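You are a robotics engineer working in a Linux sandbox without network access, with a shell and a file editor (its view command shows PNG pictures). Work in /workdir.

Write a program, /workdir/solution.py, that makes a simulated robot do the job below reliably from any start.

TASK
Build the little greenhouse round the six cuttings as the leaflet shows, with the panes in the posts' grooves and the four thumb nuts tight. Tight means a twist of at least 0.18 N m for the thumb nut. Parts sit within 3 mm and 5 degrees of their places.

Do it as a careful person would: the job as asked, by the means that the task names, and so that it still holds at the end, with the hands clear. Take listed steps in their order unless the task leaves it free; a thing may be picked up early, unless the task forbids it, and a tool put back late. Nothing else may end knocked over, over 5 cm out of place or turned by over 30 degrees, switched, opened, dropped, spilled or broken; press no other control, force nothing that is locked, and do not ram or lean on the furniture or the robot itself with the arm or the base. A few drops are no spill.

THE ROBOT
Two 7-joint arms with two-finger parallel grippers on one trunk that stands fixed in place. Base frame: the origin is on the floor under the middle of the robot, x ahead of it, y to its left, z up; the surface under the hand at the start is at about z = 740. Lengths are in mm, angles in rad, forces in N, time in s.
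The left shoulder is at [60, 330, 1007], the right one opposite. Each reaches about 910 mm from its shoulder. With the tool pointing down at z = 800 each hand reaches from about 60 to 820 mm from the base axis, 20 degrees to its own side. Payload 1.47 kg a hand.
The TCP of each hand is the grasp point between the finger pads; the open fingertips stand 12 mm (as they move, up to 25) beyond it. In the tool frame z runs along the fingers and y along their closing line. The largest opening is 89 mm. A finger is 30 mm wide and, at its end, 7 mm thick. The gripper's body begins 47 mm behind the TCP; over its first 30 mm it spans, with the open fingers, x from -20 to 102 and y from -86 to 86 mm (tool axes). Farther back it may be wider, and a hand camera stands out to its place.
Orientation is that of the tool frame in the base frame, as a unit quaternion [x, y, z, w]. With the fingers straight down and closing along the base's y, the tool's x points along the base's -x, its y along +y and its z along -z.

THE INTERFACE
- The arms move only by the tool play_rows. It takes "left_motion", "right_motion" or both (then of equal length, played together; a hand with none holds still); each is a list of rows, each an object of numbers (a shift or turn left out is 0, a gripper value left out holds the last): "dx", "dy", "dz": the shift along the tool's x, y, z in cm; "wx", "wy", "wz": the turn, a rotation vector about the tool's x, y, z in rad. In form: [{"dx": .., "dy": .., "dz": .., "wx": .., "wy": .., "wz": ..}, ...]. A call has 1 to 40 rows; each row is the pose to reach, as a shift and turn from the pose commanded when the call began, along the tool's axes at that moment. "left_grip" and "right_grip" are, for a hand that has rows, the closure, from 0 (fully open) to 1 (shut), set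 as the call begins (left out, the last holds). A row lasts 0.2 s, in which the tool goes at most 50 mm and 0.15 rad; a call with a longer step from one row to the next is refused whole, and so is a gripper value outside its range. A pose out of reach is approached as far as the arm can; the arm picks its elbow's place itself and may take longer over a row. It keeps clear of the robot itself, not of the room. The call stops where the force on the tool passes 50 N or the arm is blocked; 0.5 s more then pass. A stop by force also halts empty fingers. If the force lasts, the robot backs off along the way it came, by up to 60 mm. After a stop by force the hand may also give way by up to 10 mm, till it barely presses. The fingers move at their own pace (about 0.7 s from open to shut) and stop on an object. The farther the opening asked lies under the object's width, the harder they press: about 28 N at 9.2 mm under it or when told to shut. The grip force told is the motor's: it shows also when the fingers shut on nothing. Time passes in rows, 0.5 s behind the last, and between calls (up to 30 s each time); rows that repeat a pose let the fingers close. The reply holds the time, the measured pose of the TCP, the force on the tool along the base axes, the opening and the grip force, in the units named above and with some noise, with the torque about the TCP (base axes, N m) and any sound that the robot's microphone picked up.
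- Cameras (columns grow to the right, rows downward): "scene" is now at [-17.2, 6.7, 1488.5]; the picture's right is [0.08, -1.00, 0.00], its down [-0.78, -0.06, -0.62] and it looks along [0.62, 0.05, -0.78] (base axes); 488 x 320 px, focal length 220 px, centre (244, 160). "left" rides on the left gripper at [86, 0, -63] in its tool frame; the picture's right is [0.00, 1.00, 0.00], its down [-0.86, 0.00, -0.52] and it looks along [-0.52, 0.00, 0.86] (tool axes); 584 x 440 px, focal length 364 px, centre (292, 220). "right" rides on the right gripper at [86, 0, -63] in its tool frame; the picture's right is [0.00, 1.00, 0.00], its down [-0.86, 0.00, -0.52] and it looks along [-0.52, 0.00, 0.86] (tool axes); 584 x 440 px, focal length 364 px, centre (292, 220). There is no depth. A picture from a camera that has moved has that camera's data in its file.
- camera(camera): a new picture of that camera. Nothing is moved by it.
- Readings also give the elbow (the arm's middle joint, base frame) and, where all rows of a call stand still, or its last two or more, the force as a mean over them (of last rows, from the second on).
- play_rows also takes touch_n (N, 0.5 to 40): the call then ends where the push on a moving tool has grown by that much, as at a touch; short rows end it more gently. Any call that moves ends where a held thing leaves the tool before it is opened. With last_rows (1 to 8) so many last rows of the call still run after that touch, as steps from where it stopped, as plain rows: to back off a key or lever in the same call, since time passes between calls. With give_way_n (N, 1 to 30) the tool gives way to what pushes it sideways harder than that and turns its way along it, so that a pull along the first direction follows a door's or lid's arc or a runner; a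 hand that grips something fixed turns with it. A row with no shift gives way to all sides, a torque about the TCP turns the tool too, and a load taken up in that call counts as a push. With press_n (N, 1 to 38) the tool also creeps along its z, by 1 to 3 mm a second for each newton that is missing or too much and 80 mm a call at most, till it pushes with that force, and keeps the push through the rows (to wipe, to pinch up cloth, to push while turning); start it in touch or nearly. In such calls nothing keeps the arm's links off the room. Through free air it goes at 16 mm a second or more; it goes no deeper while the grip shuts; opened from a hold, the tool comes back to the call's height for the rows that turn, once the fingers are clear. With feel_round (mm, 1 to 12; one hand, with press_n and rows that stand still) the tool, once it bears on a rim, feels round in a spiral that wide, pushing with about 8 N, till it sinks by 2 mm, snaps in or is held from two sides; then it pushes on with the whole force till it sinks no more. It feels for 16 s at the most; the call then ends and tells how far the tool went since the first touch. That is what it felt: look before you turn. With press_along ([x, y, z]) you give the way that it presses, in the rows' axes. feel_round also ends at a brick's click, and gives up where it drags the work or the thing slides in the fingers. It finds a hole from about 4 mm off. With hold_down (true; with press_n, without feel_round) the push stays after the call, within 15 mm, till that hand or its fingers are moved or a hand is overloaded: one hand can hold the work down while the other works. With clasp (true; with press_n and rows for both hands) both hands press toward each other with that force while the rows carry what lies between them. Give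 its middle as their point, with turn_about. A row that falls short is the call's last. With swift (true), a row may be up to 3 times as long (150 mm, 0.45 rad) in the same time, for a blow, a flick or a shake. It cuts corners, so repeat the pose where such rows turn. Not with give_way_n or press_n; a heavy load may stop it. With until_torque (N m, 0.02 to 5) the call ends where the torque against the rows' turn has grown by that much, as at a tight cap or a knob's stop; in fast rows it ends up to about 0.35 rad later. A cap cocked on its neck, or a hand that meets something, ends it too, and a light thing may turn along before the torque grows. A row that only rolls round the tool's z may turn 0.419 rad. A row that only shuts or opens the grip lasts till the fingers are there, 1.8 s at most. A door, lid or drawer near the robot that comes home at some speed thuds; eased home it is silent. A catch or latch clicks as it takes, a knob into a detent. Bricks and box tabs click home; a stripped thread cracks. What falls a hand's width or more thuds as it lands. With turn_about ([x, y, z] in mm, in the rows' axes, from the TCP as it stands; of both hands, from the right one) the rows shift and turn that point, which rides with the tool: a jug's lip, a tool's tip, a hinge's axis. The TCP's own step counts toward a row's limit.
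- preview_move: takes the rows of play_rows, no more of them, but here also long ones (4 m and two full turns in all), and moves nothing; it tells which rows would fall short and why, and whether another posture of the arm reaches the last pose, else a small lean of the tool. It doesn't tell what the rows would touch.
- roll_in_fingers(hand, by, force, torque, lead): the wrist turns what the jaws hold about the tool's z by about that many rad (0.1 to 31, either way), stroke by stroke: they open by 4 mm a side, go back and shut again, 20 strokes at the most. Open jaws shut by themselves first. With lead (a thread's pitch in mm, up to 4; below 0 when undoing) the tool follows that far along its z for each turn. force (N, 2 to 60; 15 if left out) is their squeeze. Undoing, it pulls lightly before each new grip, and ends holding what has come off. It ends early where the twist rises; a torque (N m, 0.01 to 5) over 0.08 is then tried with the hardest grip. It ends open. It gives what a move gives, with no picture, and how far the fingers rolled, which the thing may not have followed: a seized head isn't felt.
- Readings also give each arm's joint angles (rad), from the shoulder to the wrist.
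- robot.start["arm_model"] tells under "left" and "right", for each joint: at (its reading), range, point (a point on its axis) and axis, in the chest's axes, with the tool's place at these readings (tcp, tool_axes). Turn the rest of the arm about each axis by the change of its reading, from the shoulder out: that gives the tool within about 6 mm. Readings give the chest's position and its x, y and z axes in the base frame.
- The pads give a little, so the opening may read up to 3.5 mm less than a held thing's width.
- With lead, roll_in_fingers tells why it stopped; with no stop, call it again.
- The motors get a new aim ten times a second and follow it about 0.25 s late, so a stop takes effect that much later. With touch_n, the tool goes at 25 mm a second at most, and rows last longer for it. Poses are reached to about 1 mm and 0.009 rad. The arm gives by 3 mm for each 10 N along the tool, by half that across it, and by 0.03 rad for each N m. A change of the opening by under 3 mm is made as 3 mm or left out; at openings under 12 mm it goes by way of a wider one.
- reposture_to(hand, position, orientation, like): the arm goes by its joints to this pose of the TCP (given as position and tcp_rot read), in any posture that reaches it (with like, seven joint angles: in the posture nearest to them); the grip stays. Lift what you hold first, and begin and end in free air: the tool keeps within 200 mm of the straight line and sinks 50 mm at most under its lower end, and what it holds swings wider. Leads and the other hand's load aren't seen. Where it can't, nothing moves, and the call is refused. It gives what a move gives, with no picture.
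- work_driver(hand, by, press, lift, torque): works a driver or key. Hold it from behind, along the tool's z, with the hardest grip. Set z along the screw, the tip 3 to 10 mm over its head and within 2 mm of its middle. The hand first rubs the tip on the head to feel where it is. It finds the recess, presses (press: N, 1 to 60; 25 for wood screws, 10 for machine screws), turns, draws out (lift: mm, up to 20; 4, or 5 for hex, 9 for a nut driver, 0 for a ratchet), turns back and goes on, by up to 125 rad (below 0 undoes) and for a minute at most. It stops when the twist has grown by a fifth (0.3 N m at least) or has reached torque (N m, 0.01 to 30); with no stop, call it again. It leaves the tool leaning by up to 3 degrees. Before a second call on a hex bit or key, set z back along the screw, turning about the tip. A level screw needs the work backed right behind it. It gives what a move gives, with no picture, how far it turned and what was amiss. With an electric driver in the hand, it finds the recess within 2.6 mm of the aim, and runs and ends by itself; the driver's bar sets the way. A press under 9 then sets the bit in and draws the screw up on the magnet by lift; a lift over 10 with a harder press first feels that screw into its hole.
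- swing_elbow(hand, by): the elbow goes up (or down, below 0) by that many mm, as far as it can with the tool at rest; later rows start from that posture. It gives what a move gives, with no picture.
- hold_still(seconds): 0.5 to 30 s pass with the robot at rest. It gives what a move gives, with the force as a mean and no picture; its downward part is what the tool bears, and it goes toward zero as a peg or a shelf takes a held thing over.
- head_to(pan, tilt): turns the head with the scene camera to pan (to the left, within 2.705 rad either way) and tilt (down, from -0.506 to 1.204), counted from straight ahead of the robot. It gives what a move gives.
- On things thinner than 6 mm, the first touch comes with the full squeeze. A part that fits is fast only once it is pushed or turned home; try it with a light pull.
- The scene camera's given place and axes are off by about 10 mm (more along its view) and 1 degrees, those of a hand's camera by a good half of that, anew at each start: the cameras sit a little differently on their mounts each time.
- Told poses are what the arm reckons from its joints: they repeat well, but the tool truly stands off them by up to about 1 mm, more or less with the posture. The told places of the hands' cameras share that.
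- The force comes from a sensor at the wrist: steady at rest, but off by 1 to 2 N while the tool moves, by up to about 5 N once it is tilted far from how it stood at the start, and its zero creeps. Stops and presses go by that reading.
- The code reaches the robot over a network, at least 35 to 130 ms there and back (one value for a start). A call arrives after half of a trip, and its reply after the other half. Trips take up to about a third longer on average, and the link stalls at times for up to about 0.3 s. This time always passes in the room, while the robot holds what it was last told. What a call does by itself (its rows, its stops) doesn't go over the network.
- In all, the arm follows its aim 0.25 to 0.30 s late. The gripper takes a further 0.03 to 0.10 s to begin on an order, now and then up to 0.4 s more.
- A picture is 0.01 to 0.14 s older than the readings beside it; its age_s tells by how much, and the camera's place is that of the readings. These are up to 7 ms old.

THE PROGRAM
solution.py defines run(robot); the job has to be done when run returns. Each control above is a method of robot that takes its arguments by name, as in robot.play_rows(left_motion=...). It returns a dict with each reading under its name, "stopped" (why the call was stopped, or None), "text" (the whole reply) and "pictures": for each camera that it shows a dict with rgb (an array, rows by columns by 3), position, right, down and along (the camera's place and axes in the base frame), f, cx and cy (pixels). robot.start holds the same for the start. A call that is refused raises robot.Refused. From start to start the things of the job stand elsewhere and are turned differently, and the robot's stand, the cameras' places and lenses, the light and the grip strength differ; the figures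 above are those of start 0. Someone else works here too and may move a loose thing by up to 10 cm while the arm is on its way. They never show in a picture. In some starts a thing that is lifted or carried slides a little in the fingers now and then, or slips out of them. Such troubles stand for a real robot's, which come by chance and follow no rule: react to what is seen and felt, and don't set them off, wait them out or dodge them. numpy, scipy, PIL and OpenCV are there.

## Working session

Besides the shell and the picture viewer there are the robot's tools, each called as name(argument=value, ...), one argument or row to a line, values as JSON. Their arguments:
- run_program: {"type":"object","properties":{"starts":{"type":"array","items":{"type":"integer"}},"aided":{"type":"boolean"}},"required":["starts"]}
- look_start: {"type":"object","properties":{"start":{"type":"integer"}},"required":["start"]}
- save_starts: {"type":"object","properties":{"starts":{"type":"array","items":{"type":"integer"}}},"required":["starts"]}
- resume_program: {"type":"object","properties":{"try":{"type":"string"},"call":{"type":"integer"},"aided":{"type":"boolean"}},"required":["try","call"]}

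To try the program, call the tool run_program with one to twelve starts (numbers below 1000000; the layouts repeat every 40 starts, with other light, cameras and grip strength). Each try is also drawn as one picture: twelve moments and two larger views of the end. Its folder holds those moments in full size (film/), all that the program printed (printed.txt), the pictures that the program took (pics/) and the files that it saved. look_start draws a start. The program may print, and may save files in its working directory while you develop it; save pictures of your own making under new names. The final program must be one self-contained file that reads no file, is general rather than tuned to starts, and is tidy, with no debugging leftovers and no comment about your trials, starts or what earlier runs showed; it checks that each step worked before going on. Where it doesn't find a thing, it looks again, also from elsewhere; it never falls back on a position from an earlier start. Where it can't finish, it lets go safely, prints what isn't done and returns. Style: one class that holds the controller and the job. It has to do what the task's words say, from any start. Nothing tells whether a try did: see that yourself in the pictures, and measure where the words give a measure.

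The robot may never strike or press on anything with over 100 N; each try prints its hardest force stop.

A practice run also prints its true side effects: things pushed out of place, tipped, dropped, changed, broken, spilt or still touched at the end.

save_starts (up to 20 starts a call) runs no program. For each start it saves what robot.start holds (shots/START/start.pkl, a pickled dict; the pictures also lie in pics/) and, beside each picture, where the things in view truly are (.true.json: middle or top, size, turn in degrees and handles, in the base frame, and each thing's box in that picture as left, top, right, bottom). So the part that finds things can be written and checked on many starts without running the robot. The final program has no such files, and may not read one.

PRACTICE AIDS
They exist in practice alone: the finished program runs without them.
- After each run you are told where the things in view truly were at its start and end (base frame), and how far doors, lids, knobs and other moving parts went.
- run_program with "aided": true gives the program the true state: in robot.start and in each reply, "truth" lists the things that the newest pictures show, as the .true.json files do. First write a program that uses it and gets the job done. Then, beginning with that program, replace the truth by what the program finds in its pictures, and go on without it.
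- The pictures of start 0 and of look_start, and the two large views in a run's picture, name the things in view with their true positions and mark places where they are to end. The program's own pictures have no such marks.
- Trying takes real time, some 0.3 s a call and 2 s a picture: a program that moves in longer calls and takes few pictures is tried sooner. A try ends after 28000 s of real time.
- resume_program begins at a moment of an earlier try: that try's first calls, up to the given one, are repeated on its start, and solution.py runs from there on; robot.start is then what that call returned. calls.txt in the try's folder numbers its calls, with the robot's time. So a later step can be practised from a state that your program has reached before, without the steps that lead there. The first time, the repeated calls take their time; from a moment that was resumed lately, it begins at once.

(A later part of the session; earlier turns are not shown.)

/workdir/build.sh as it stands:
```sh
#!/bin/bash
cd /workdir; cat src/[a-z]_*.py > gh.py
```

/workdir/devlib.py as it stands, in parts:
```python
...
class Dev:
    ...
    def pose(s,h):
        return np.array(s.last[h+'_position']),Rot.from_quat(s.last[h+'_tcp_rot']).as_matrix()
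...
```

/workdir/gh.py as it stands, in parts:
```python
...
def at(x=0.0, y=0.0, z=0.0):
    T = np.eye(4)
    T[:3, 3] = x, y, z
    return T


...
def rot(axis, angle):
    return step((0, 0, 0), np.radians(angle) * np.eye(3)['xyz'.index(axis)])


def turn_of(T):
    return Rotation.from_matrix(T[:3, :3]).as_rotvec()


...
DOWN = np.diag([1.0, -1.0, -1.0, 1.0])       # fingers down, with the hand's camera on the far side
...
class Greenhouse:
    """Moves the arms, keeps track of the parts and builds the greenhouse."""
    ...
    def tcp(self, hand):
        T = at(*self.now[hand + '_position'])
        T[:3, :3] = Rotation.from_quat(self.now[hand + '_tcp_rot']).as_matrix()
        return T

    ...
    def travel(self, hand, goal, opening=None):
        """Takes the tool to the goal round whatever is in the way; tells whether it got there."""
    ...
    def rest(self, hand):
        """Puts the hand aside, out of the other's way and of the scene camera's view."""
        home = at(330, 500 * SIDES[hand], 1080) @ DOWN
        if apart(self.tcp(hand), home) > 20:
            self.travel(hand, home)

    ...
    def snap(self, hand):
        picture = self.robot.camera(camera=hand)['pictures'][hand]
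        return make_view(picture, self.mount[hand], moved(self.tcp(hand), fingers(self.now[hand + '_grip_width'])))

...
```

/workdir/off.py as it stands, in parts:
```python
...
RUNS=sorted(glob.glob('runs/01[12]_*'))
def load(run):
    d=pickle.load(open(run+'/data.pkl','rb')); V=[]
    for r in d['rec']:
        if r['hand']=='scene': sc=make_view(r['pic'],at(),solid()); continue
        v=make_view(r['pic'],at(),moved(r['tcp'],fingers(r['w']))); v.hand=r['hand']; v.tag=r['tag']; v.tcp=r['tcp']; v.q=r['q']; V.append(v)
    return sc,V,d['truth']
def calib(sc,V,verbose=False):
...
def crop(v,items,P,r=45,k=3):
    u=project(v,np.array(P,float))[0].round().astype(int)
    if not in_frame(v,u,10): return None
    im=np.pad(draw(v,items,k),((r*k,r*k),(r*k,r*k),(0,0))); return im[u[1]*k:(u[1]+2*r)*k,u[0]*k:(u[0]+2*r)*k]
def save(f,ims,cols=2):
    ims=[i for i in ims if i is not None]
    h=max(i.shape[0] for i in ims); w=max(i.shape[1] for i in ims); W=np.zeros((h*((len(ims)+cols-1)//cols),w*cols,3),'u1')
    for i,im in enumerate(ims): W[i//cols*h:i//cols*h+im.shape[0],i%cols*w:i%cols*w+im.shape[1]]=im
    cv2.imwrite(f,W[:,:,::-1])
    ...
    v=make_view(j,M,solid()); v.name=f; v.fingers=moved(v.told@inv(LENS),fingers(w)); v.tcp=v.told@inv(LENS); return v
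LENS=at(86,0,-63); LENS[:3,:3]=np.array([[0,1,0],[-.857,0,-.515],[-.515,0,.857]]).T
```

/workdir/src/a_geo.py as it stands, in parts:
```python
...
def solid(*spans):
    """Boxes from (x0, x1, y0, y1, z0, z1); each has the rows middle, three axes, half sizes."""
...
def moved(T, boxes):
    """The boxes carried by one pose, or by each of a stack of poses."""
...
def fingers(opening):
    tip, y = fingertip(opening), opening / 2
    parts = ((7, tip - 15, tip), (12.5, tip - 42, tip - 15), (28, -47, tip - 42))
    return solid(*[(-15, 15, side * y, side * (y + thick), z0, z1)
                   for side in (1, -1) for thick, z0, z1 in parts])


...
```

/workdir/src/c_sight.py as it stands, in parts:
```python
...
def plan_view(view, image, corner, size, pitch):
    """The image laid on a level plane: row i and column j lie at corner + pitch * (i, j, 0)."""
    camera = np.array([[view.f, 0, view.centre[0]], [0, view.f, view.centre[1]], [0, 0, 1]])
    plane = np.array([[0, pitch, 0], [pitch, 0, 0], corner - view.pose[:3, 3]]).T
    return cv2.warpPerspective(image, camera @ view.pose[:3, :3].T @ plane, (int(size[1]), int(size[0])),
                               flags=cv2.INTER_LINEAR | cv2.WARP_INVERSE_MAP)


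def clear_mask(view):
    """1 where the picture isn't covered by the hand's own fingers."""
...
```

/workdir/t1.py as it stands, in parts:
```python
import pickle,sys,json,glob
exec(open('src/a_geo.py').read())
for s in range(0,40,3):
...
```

```bash
cd /workdir; cat runs/013*/log.txt
```

```text
left (500, 200, 1000) 
 arrive [ 0.4  -2.3  -0.2  -0.11  0.   -0.34] creep [-0.1   0.2   0.    0.   -0.    0.11] [ 0.  -0.1 -0.  -0.  -0.   0. ] 
 cam creep [-0.01  0.24 -0.01  0.02 -0.01  0.03] lens [ 0.3   0.2  -0.8   0.   -0.    0.11]
  settle [ 0.2   2.3   0.9   0.23 -0.11  0.  ] lens [ 0.41 -0.23 -0.78 -0.06  0.13  0.16]
  settle [ 0.2  -0.2  -0.1   0.23  0.    0.  ] lens [ 0.61  0.09 -0.98 -0.08  0.01  0.16]
  settle [ 0.2  -0.3  -0.1  -0.34  0.    0.  ] lens [ 0.66 -0.18 -0.82  0.02  0.05  0.16]
left (650, 100, 1000) 
 arrive [-0.68 -0.18  0.3  -0.21  0.14  0.1 ] creep [ 0.07 -0.27 -0.3   0.   -0.    0.  ] [-0. -0.  0.  0. -0.  0.] 
 cam creep [ 0.03 -0.19 -0.01 -0.   -0.    0.04] lens [-0.03  0.56 -0.93 -0.06  0.1   0.16]
  settle [-0.01  0.58  0.    0.26  0.02  0.1 ] lens [ 0.03  0.09 -0.84 -0.1  -0.04  0.16]
  settle [ 0.32 -0.65  0.    0.26  0.02  0.1 ] lens [-0.04 -0.23 -0.85 -0.1  -0.05  0.17]
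  settle [ 0.03  0.45 -0.3  -0.55 -0.19 -0.41] lens [ 0.09  0.26 -0.77 -0.01  0.01  0.16]
left (600, 0, 1000) 
 arrive [-0.1   0.    0.3  -0.08 -0.24 -0.32] creep [ 0.3  0.3 -0.2 -0.  -0.  -0. ] [ 0.  0.  0. -0. -0. -0.] 
 cam creep [-0.1  -0.02 -0.01 -0.   -0.   -0.05] lens [ 0.05 -0.65 -0.6  -0.02  0.11  0.03]
  settle [-0.    0.4   0.1  -0.08  0.24  0.16] lens [ 0.33 -0.44 -0.62 -0.01  0.14  0.06]
  settle [-0.5  -0.1   0.3   0.16  0.    0.  ] lens [ 0.35 -0.64 -0.93  0.01  0.04  0.17]
  settle [ 0.4  -0.2  -0.8   0.16  0.    0.  ] lens [ 0.37 -0.46 -0.61  0.03  0.06  0.17]
left (750, 300, 1000) 
 arrive [ 0.    0.7   0.    0.   -0.04  0.  ] creep [ 0.09  0.    0.04  0.   -0.    0.  ] [ 0.  0.  0.  0. -0.  0.] 
 cam creep [ 0.    0.01  0.   -0.01  0.   -0.  ] lens [ 0.44  0.15 -0.39 -0.04 -0.05  0.06]
  settle [-0.22 -1.4   0.01  0.   -0.04  0.  ] lens [ 0.76  0.18 -0.34 -0.07 -0.04  0.06]
  settle [-0.18 -0.1  -0.08  0.   -0.04  0.  ] lens [ 0.76  0.06 -0.13 -0.05 -0.05  0.06]
  settle [-0.18 -0.1  -0.08  0.   -0.04  0.  ] lens [ 0.67  0.06 -0.17 -0.05 -0.05  0.06]
left (450, 400, 1000) 
 arrive [-0.97 -0.33  0.8  -0.21 -0.14 -0.25] creep [ 0.12  0.19 -0.1   0.11  0.2   0.1 ] [-0.05  0.09  0.    0.    0.    0.  ] 
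 cam creep [-0.33  0.41 -0.17  0.05  0.02  0.09] lens [-0.26 -0.13 -0.9  -0.06 -0.12  0.21]
  settle [ 0.04  0.14 -0.4  -0.16 -0.04 -0.16] lens [-0.21 -0.19 -0.9  -0.03 -0.02  0.21]
  settle [-0.37  0.25  0.5   0.27  0.24  0.41] lens [-0.07 -0.04 -0.63  0.01 -0.06  0.15]
  settle [ 0.26 -0.66 -0.3  -0.16 -0.04 -0.16] lens [ 0.02 -0.19 -0.69 -0.03 -0.01  0.22]
right (500, 200, 1000) 
 arrive [ 0.7   1.1   1.2  -0.23 -0.11 -0.11] creep [-0.  -0.1 -0.1 -0.  -0.  -0. ] [-0.1 -0.   0.  -0.  -0.  -0. ] 
 cam creep [ 0.01 -0.08  0.01 -0.    0.01 -0.01] lens [-0.17  0.15  0.4   0.02  0.05  0.17]
  settle [-0.5   0.    0.3  -0.23 -0.11 -0.11] lens [-0.05  0.31  0.13  0.01  0.07  0.14]
  settle [ 0.4  -1.   -0.7   0.34 -0.23  0.46] lens [-0.    0.2   0.25 -0.06  0.13  0.06]
  settle [-0.4   0.2   0.2  -0.23  0.34 -0.11] lens [-0.32  0.07  0.35  0.04  0.09  0.14]
right (650, 100, 1000) 
 arrive [-0.02 -0.36 -0.6  -0.06 -0.1   0.1 ] creep [ 0.12  0.19  0.5  -0.   -0.   -0.1 ] [ 0.  0.  0.  0. -0.  0.] 
 cam creep [ 0.09  0.09 -0.09  0.06  0.01 -0.08] lens [0.3  0.08 0.31 0.02 0.04 0.11]
  settle [ 0.1  -0.17 -0.1  -0.06 -0.1   0.  ] lens [0.3  0.08 0.31 0.02 0.04 0.11]
  settle [-0.39  0.47  0.1   0.47  0.13  0.  ] lens [ 0.34  0.36  0.38 -0.06  0.06  0.13]
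  settle [ 0.31  0.06 -0.2  -0.06 -0.1   0.  ] lens [ 0.37 -0.01  0.24  0.03  0.06  0.11]
right (600, 0, 1000) 
 arrive [-0.1   0.4  -0.9   0.41 -0.24 -0.  ] creep [ 0.1   0.    0.3  -0.    0.    0.08] [ 0.  0.  0.  0. -0. -0.] 
 cam creep [-0.19  0.09  0.01  0.    0.01  0.07] lens [-0.   -0.58  0.12 -0.04  0.06  0.17]
  settle [-0.2  -0.7   0.2  -0.08  0.4  -0.4 ] lens [-0.03 -0.63  0.5  -0.   -0.07  0.15]
  settle [ 0.8   0.1   0.1  -0.08 -0.24  0.08] lens [-0.08 -0.39  0.16 -0.04  0.08  0.14]
  settle [-0.2   0.    0.1  -0.08 -0.24  0.08] lens [-0.29 -0.43  0.04 -0.02  0.07  0.15]
right (750, 300, 1000) 
 arrive [-0.9   0.7   1.46  0.29 -0.18  0.3 ] creep [-0.01 -0.4  -0.22  0.   -0.    0.  ] [ 0.  0.  0.  0. -0.  0.] 
 cam creep [ 0.19 -0.67 -0.1   0.03  0.02 -0.11] lens [-0.02  0.2   0.24 -0.04  0.06  0.05]
  settle [ 0.4  -0.3   0.08 -0.14 -0.04  0.09] lens [ 0.04  0.17  0.34 -0.08 -0.02  0.09]
  settle [-0.68  0.   -0.21  0.07  0.41 -0.34] lens [-0.03  0.28  0.44 -0.05  0.01  0.07]
  settle [ 0.6  -0.2   0.61 -0.14 -0.04  0.09] lens [-0.22  0.36  0.08 -0.08 -0.05  0.09]
right (450, 400, 1000) 
 arrive [ 0.45 -0.03 -0.9  -0.26 -0.02  0.1 ] creep [-0.29 -0.3  -0.   -0.16  0.04 -0.2 ] [ 0. -0.  0. -0. -0.  0.] 
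 cam creep [-0.07 -0.01 -0.05 -0.02  0.03 -0.09] lens [ 0.55 -0.07  0.18  0.06  0.03  0.14]
  settle [ 0.31 -0.06  0.1   0.02 -0.26 -0.1 ] lens [ 0.64 -0.1   0.37  0.06  0.04  0.16]
  settle [ 0.14  0.04  0.1   0.3   0.17 -0.1 ] lens [ 0.54 -0.15  0.32  0.05  0.04  0.14]
  settle [-0.21  0.24  0.1  -0.06  0.1   0.25] lens [ 0.76 -0.32 -0.16  0.03 -0.    0.04]
```

```bash
cd /workdir; cat > solution.py <<'E'
import sys,pickle,time; sys.path.insert(0,'/workdir')
from gh import *
np.set_printoptions(linewidth=200,suppress=True,precision=2)
def run(robot):
    g=Greenhouse(robot); L=at(86,0,-63)@rot('y',-31.15)@rot('z',90)
    f=open('log.txt','w'); h='left'
    def d(A,B): return np.r_[B[:3,3]-A[:3,3],np.degrees(turn_of(B@inv(A)))]
    g.rest(h)
    G=at(550,200,1000)@rot('z',25)@rot('y',-10)@DOWN; g.travel(h,G); g.now=robot.hold_still(seconds=1); A=g.snap(h).told@inv(L)
    def go(tag,row,**k):
        g.now=robot.play_rows(left_motion=[row,row],**k); c=g.snap(h).told@inv(L); print(tag,d(A,c),d(G,g.tcp(h))[:3],file=f)
    for i in range(10): go('y+',dict(dy=.025))
    for i in range(5): go('y-',dict(dy=-.025))
    for i in range(8): go('wz+',dict(wz=.002))
    for i in range(5): go('wz-',dict(wz=-.002))
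    for i in range(6): go('y+ touch',dict(dy=.025),touch_n=10)
    for i in range(6): go('y+ give',dict(dy=.025),give_way_n=10)
    f.close()
E
```

```text
(no output)
```

run_program(
  starts=[40],
)

```text
start 40: the program ran to its end; ended at 59 s after 85 calls; force stops 0; side effects: none; picture: runs/014_start40/film.png
truly, at the start (base frame, mm): cocoon cutting middle [448.0, -222.0, 791.0], turned -71.0 degrees; cocoon cutting middle [605.0, -443.0, 773.0], turned -92.0 degrees; cocoon cutting middle [647.0, -115.0, 791.0], turned -80.0 degrees; cocoon cutting middle [451.0, -321.0, 791.0], turned -171.0 degrees; cocoon cutting middle [535.0, -281.0, 791.0], turned 105.0 degrees; cocoon cutting middle [782.0, -262.0, 791.0], turned -102.0 degrees; corner post middle [480.0, 470.0, 799.0], turned 0.0 degrees; corner post middle [480.0, 408.0, 799.0], turned -180.0 degrees; corner post middle [480.0, 346.0, 799.0], turned -90.0 degrees; corner post middle [480.0, 284.0, 799.0], turned 90.0 degrees; long pane middle [735.0, -235.0, 796.0], turned -90.0 degrees; long pane middle [690.0, -235.0, 796.0], turned -90.0 degrees; short pane middle [645.0, -235.0, 796.0], turned -90.0 degrees; short pane middle [600.0, -235.0, 796.0], turned -90.0 degrees; greenhouse roof middle [645.0, 451.0, 765.0], turned -118.0 degrees; thumb nut middle [403.0, 78.0, 751.0], turned 154.0 degrees
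truly, at the end (base frame, mm): cocoon cutting middle [448.0, -222.0, 791.0], turned -71.0 degrees; cocoon cutting middle [605.0, -443.0, 773.0], turned -92.0 degrees; cocoon cutting middle [647.0, -115.0, 791.0], turned -80.0 degrees; cocoon cutting middle [451.0, -321.0, 791.0], turned -171.0 degrees; cocoon cutting middle [535.0, -281.0, 791.0], turned 105.0 degrees; cocoon cutting middle [782.0, -262.0, 791.0], turned -102.0 degrees; corner post middle [480.0, 470.0, 799.0], turned 0.0 degrees; corner post middle [480.0, 408.0, 799.0], turned -180.0 degrees; corner post middle [480.0, 346.0, 799.0], turned -90.0 degrees; corner post middle [480.0, 284.0, 799.0], turned 90.0 degrees; long pane middle [735.0, -235.0, 796.0], turned -90.0 degrees; long pane middle [690.0, -235.0, 796.0], turned -90.0 degrees; short pane middle [645.0, -235.0, 796.0], turned -90.0 degrees; short pane middle [600.0, -235.0, 796.0], turned -90.0 degrees; greenhouse roof middle [645.0, 451.0, 765.0], turned -118.0 degrees; thumb nut middle [403.0, 78.0, 751.0], turned 154.0 degrees
```

```bash
cd /workdir; cat runs/014*/log.txt
```

```text
y+ [ 0.2  -0.84  0.08  0.01 -0.01 -0.04] [-0.9 -1.5  0.5]
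y+ [ 0.21 -0.77  0.08  0.   -0.02 -0.02] [-0.9 -1.4  0.5]
y+ [ 0.21 -0.77  0.08  0.   -0.01 -0.02] [-0.9 -1.4  0.5]
y+ [ 0.21 -0.77  0.08  0.   -0.01 -0.02] [-0.9 -1.4  0.5]
y+ [ 0.19 -1.9   0.11 -0.01  0.   -0.01] [-0.4 -2.4  0.3]
y+ [ 0.19 -1.9   0.11 -0.01  0.   -0.01] [-0.4 -2.3  0.3]
y+ [ 0.19 -1.9   0.11 -0.01  0.   -0.01] [-0.4 -2.3  0.3]
y+ [ 0.19 -1.9   0.11 -0.01  0.   -0.01] [-0.4 -2.3  0.3]
y+ [ 0.19 -1.9   0.11 -0.01  0.   -0.01] [-0.4 -2.3  0.3]
y+ [ 0.4  -2.88  0.09  0.   -0.01 -0.01] [-0.6 -3.5  0.4]
y- [ 0.31 -2.8   0.09  0.   -0.01 -0.  ] [-0.6 -3.4  0.4]
y- [ 0.11 -1.9   0.09  0.01 -0.01  0.01] [-0.6 -2.2  0.6]
y- [ 0.11 -1.99  0.09  0.01 -0.   -0.  ] [-0.6 -2.3  0.6]
y- [ 0.11 -1.99  0.09  0.01 -0.   -0.  ] [-0.6 -2.3  0.6]
y- [ 0.1  -1.99  0.09  0.01 -0.   -0.  ] [-0.6 -2.3  0.6]
wz+ [ 0.11 -1.99  0.09  0.01 -0.   -0.  ] [-0.6 -2.3  0.6]
wz+ [ 0.11 -1.99  0.09  0.01 -0.   -0.  ] [-0.6 -2.3  0.6]
wz+ [ 0.11 -1.99  0.09  0.01 -0.   -0.  ] [-0.6 -2.3  0.6]
wz+ [ 0.11 -1.99  0.09  0.01 -0.01 -0.  ] [-0.6 -2.3  0.6]
wz+ [ 0.12 -1.9   0.31  0.    0.01 -0.51] [-0.7 -2.3  0.6]
wz+ [ 0.11 -1.9   0.22 -0.    0.01 -0.52] [-0.6 -2.3  0.6]
wz+ [ 0.11 -1.9   0.21 -0.    0.01 -0.52] [-0.6 -2.3  0.6]
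wz+ [ 0.11 -1.9   0.21 -0.    0.01 -0.52] [-0.6 -2.3  0.6]
wz- [ 0.11 -1.9   0.21 -0.    0.01 -0.52] [-0.6 -2.3  0.6]
wz- [ 0.11 -1.9   0.22 -0.    0.01 -0.52] [-0.6 -2.3  0.6]
wz- [ 0.11 -1.9   0.21 -0.    0.01 -0.52] [-0.6 -2.3  0.6]
wz- [ 0.11 -1.9   0.21  0.    0.01 -0.51] [-0.6 -2.3  0.6]
wz- [ 0.11 -1.9   0.22 -0.    0.01 -0.52] [-0.6 -2.3  0.6]
y+ touch [ 0.21 -1.9   0.21 -0.    0.01 -0.52] [-0.6 -2.3  0.6]
y+ touch [ 0.21 -1.9   0.22 -0.    0.01 -0.52] [-0.6 -2.3  0.6]
y+ touch [ 0.11 -1.9   0.22 -0.    0.01 -0.52] [-0.6 -2.3  0.6]
y+ touch [ 0.11 -1.9   0.22 -0.    0.01 -0.51] [-0.6 -2.3  0.6]
y+ touch [ 0.32 -2.9   0.1   0.    0.   -0.51] [-0.8 -3.4  0.4]
y+ touch [ 0.33 -2.8   0.1   0.    0.   -0.51] [-0.8 -3.3  0.4]
y+ give [ 1.24 -2.73  0.11 -0.01 -0.   -0.5 ] [ 0.3 -3.2  0.4]
y+ give [ 1.23 -2.83  0.11 -0.02 -0.   -0.51] [ 0.3 -3.2  0.4]
y+ give [ 1.23 -2.83  0.11 -0.02 -0.   -0.51] [ 0.3 -3.2  0.3]
y+ give [ 1.32 -3.97 -0.11  0.01 -0.   -0.52] [ 0.6 -4.5  0.3]
y+ give [ 1.23 -3.88 -0.1   0.01  0.   -0.51] [ 0.6 -4.4  0.2]
y+ give [ 1.33 -3.88 -0.11  0.01 -0.   -0.51] [ 0.6 -4.4  0.2]
```

```bash
cd /workdir
python3 - <<'E'
s=open('src/a_geo.py').read()
s=s.replace("NADIR = ","LENS = at(86.2, 0, -63.3) @ rot('y', -31.15) @ rot('z', 90)       # a hand's camera in the tool's frame\nNADIR = ")
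open('src/a_geo.py','w').write(s)
s=open('off.py').read(); s=s[:s.index('LENS=at(86')]; s=s.replace("moved(r['tcp'],fingers(r['w']))); v.hand","solid()); v.fingers=moved(v.told@inv(LENS),fingers(r['w'])); v.hand"); open('off.py','w').write(s)
E
./build.sh; python3 t5.py | tail -8
cat > t6.py <<'E'
from off import *
ims=[]
for run in RUNS:
    sc,V,tr=load(run); C=calib(sc,V); B=C['right'][1][:3,3]
    for v in V:
        v.B=B
    pickle.dump((V,tr,B),open('/tmp/'+run[5:]+'.pkl','wb'))
    lo=np.array([B[0]-260,B[1]-720,755]); size=(280,650); acc=[];
    for v in V:
        im=plan_view(v,v.image,lo,size,2.); m=plan_view(v,clear_mask(v),lo,size,2.)>.99
        P=lo+2*np.dstack([*np.mgrid[:size[0],:size[1]],np.zeros(size)]); d=np.where(m,norm(P[...,:2]-v.pose[:2,3],axis=2),1e9); acc.append((im,d))
    k=np.argmin([a[1] for a in acc],0); im=np.take_along_axis(np.array([a[0] for a in acc]),k[None,...,None],0)[0]
    ims.append(im[::-1,::-1].astype('u1'))
save('v/a.png',ims[1:],3)
E
python3 t6.py
```

```text
[ 10.68 -14.43   7.69  10.65] 0.096
[ 10.68 -14.43   7.69  10.65] 0.097
[[-0.2  0.4  0.5  0.5 -0.4  0.4  0.5  0.5 -0.   0.4 -0.6  0.3 -0.2  0.3 -0.4  0.8 -0.6  0.5  0.4  0.8]
 [ 0.2  0.7 -0.2  0.3 -0.2  0.3  0.  -0.1  0.2  0.3 -0.4 -0.5 -0.   0.5 -0.2  0.2 -0.1  0.   0.1 -0.9]
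 [ 0.2  0.9  0.3 -0.5  0.3 -0.8  0.  -0.7  0.5 -0.6  0.4 -0.2  0.4 -0.   0.2 -0.5  1.2 -0.8  0.3 -0.5]
 [ 0.1  0.1 -0.3  0.1  0.1  0.1 -0.1  0.   0.1  0.1 -0.  -0.1 -0.   0.1 -0.1 -0.  -0.2  0.1  0.1 -0.2]
 [-0.  -0.  -0.   0.  -0.  -0.  -0.  -0.  -0.   0.  -0.  -0.  -0.  -0.  -0.   0.  -0.   0.  -0.   0. ]
 [-0.1 -0.2  0.3 -0.1 -0.1 -0.1  0.1 -0.1 -0.1 -0.1  0.   0.1  0.  -0.1  0.  -0.1  0.2 -0.1 -0.1  0.1]] [ 0.201  0.004  0.001  0.    -0.    -0.   ] [0.84 0.86 0.85 0.87 0.85 0.83 0.82 0.84 0.81 0.83 0.81 0.8  0.86 0.82 0.86 0.86 0.85 0.86 0.86 0.84]
```

View /workdir/v/a.png

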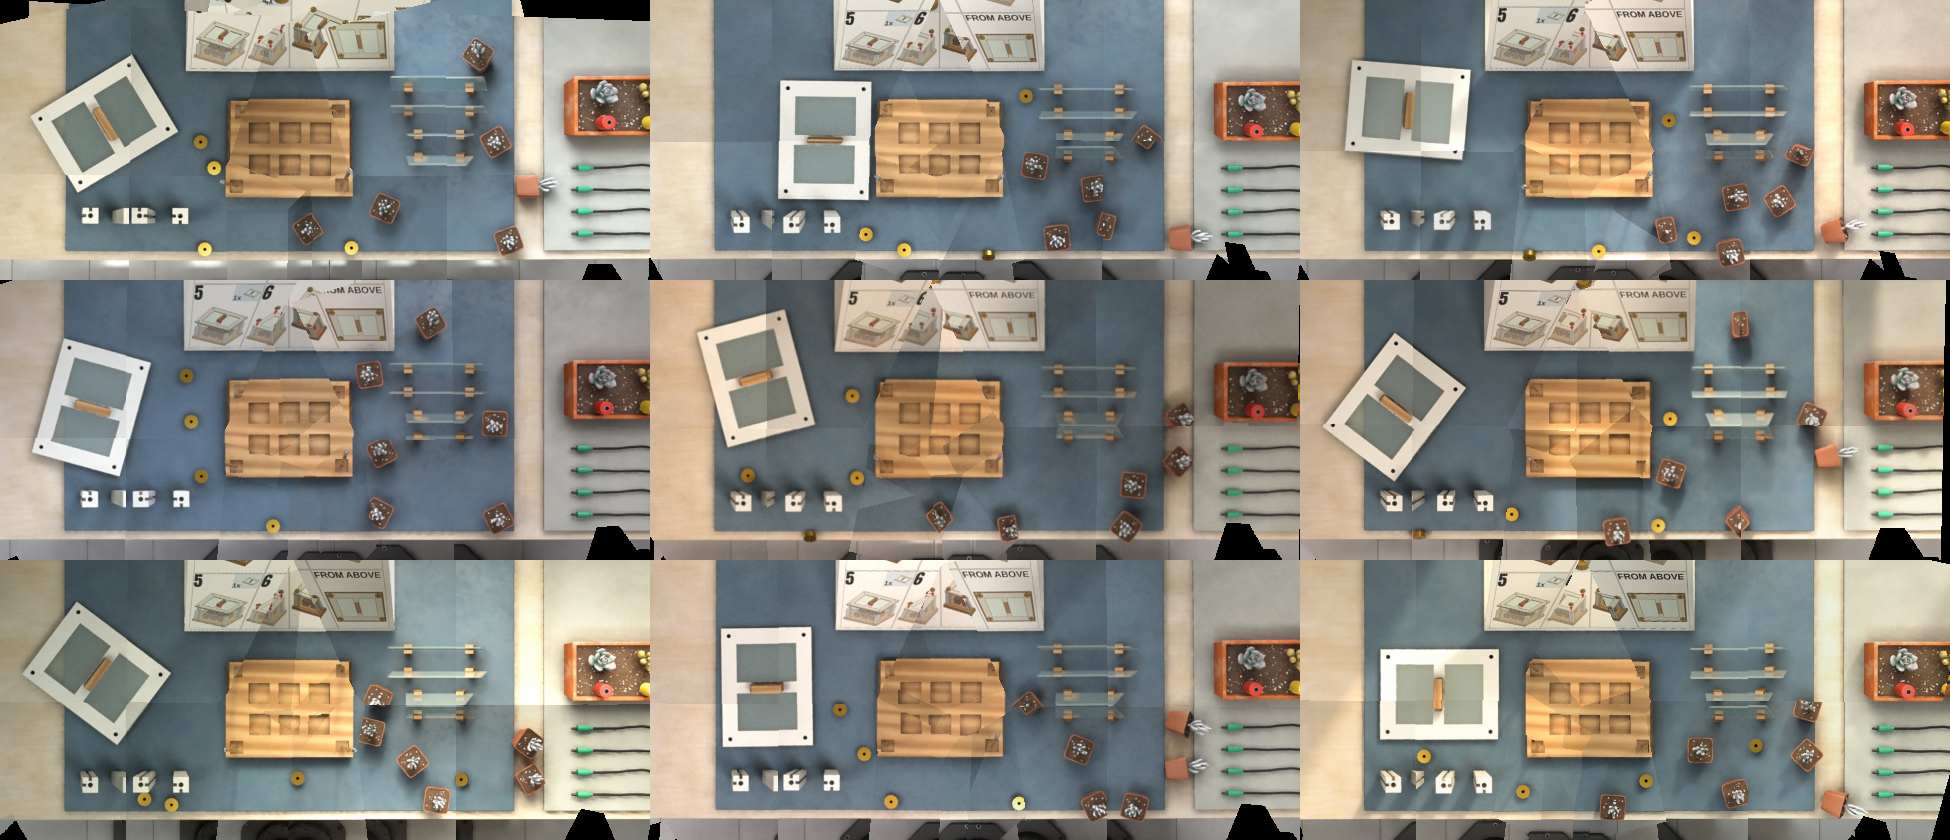

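```bash
cd /workdir; cat > t6.py <<'E'
from off import *
ims=[]
for r in ('012_start43','012_start68','012_start79'):
    V,tr,B=pickle.load(open('/tmp/'+r+'.pkl','rb'))
    for v in (V[-1],V[-3]): ims.append(crop(v,[],B+(55,-300,60),125,2))
for r in ('012_start43','012_start68'):
    V,tr,B=pickle.load(open('/tmp/'+r+'.pkl','rb')); c=[t for t in tr if 'nut' in t['name']][0]['centre']
    o=[crop(v,[],c,25,5) for v in V]; o=[i for i in o if i is not None][:4]; o+=[o[0]*0]*(4-len(o)); ims.append(np.vstack([np.hstack(o[:2]),np.hstack(o[2:])]))
save('v/a.png',ims,4)
E
python3 t6.py
```

```text
(no output)
```

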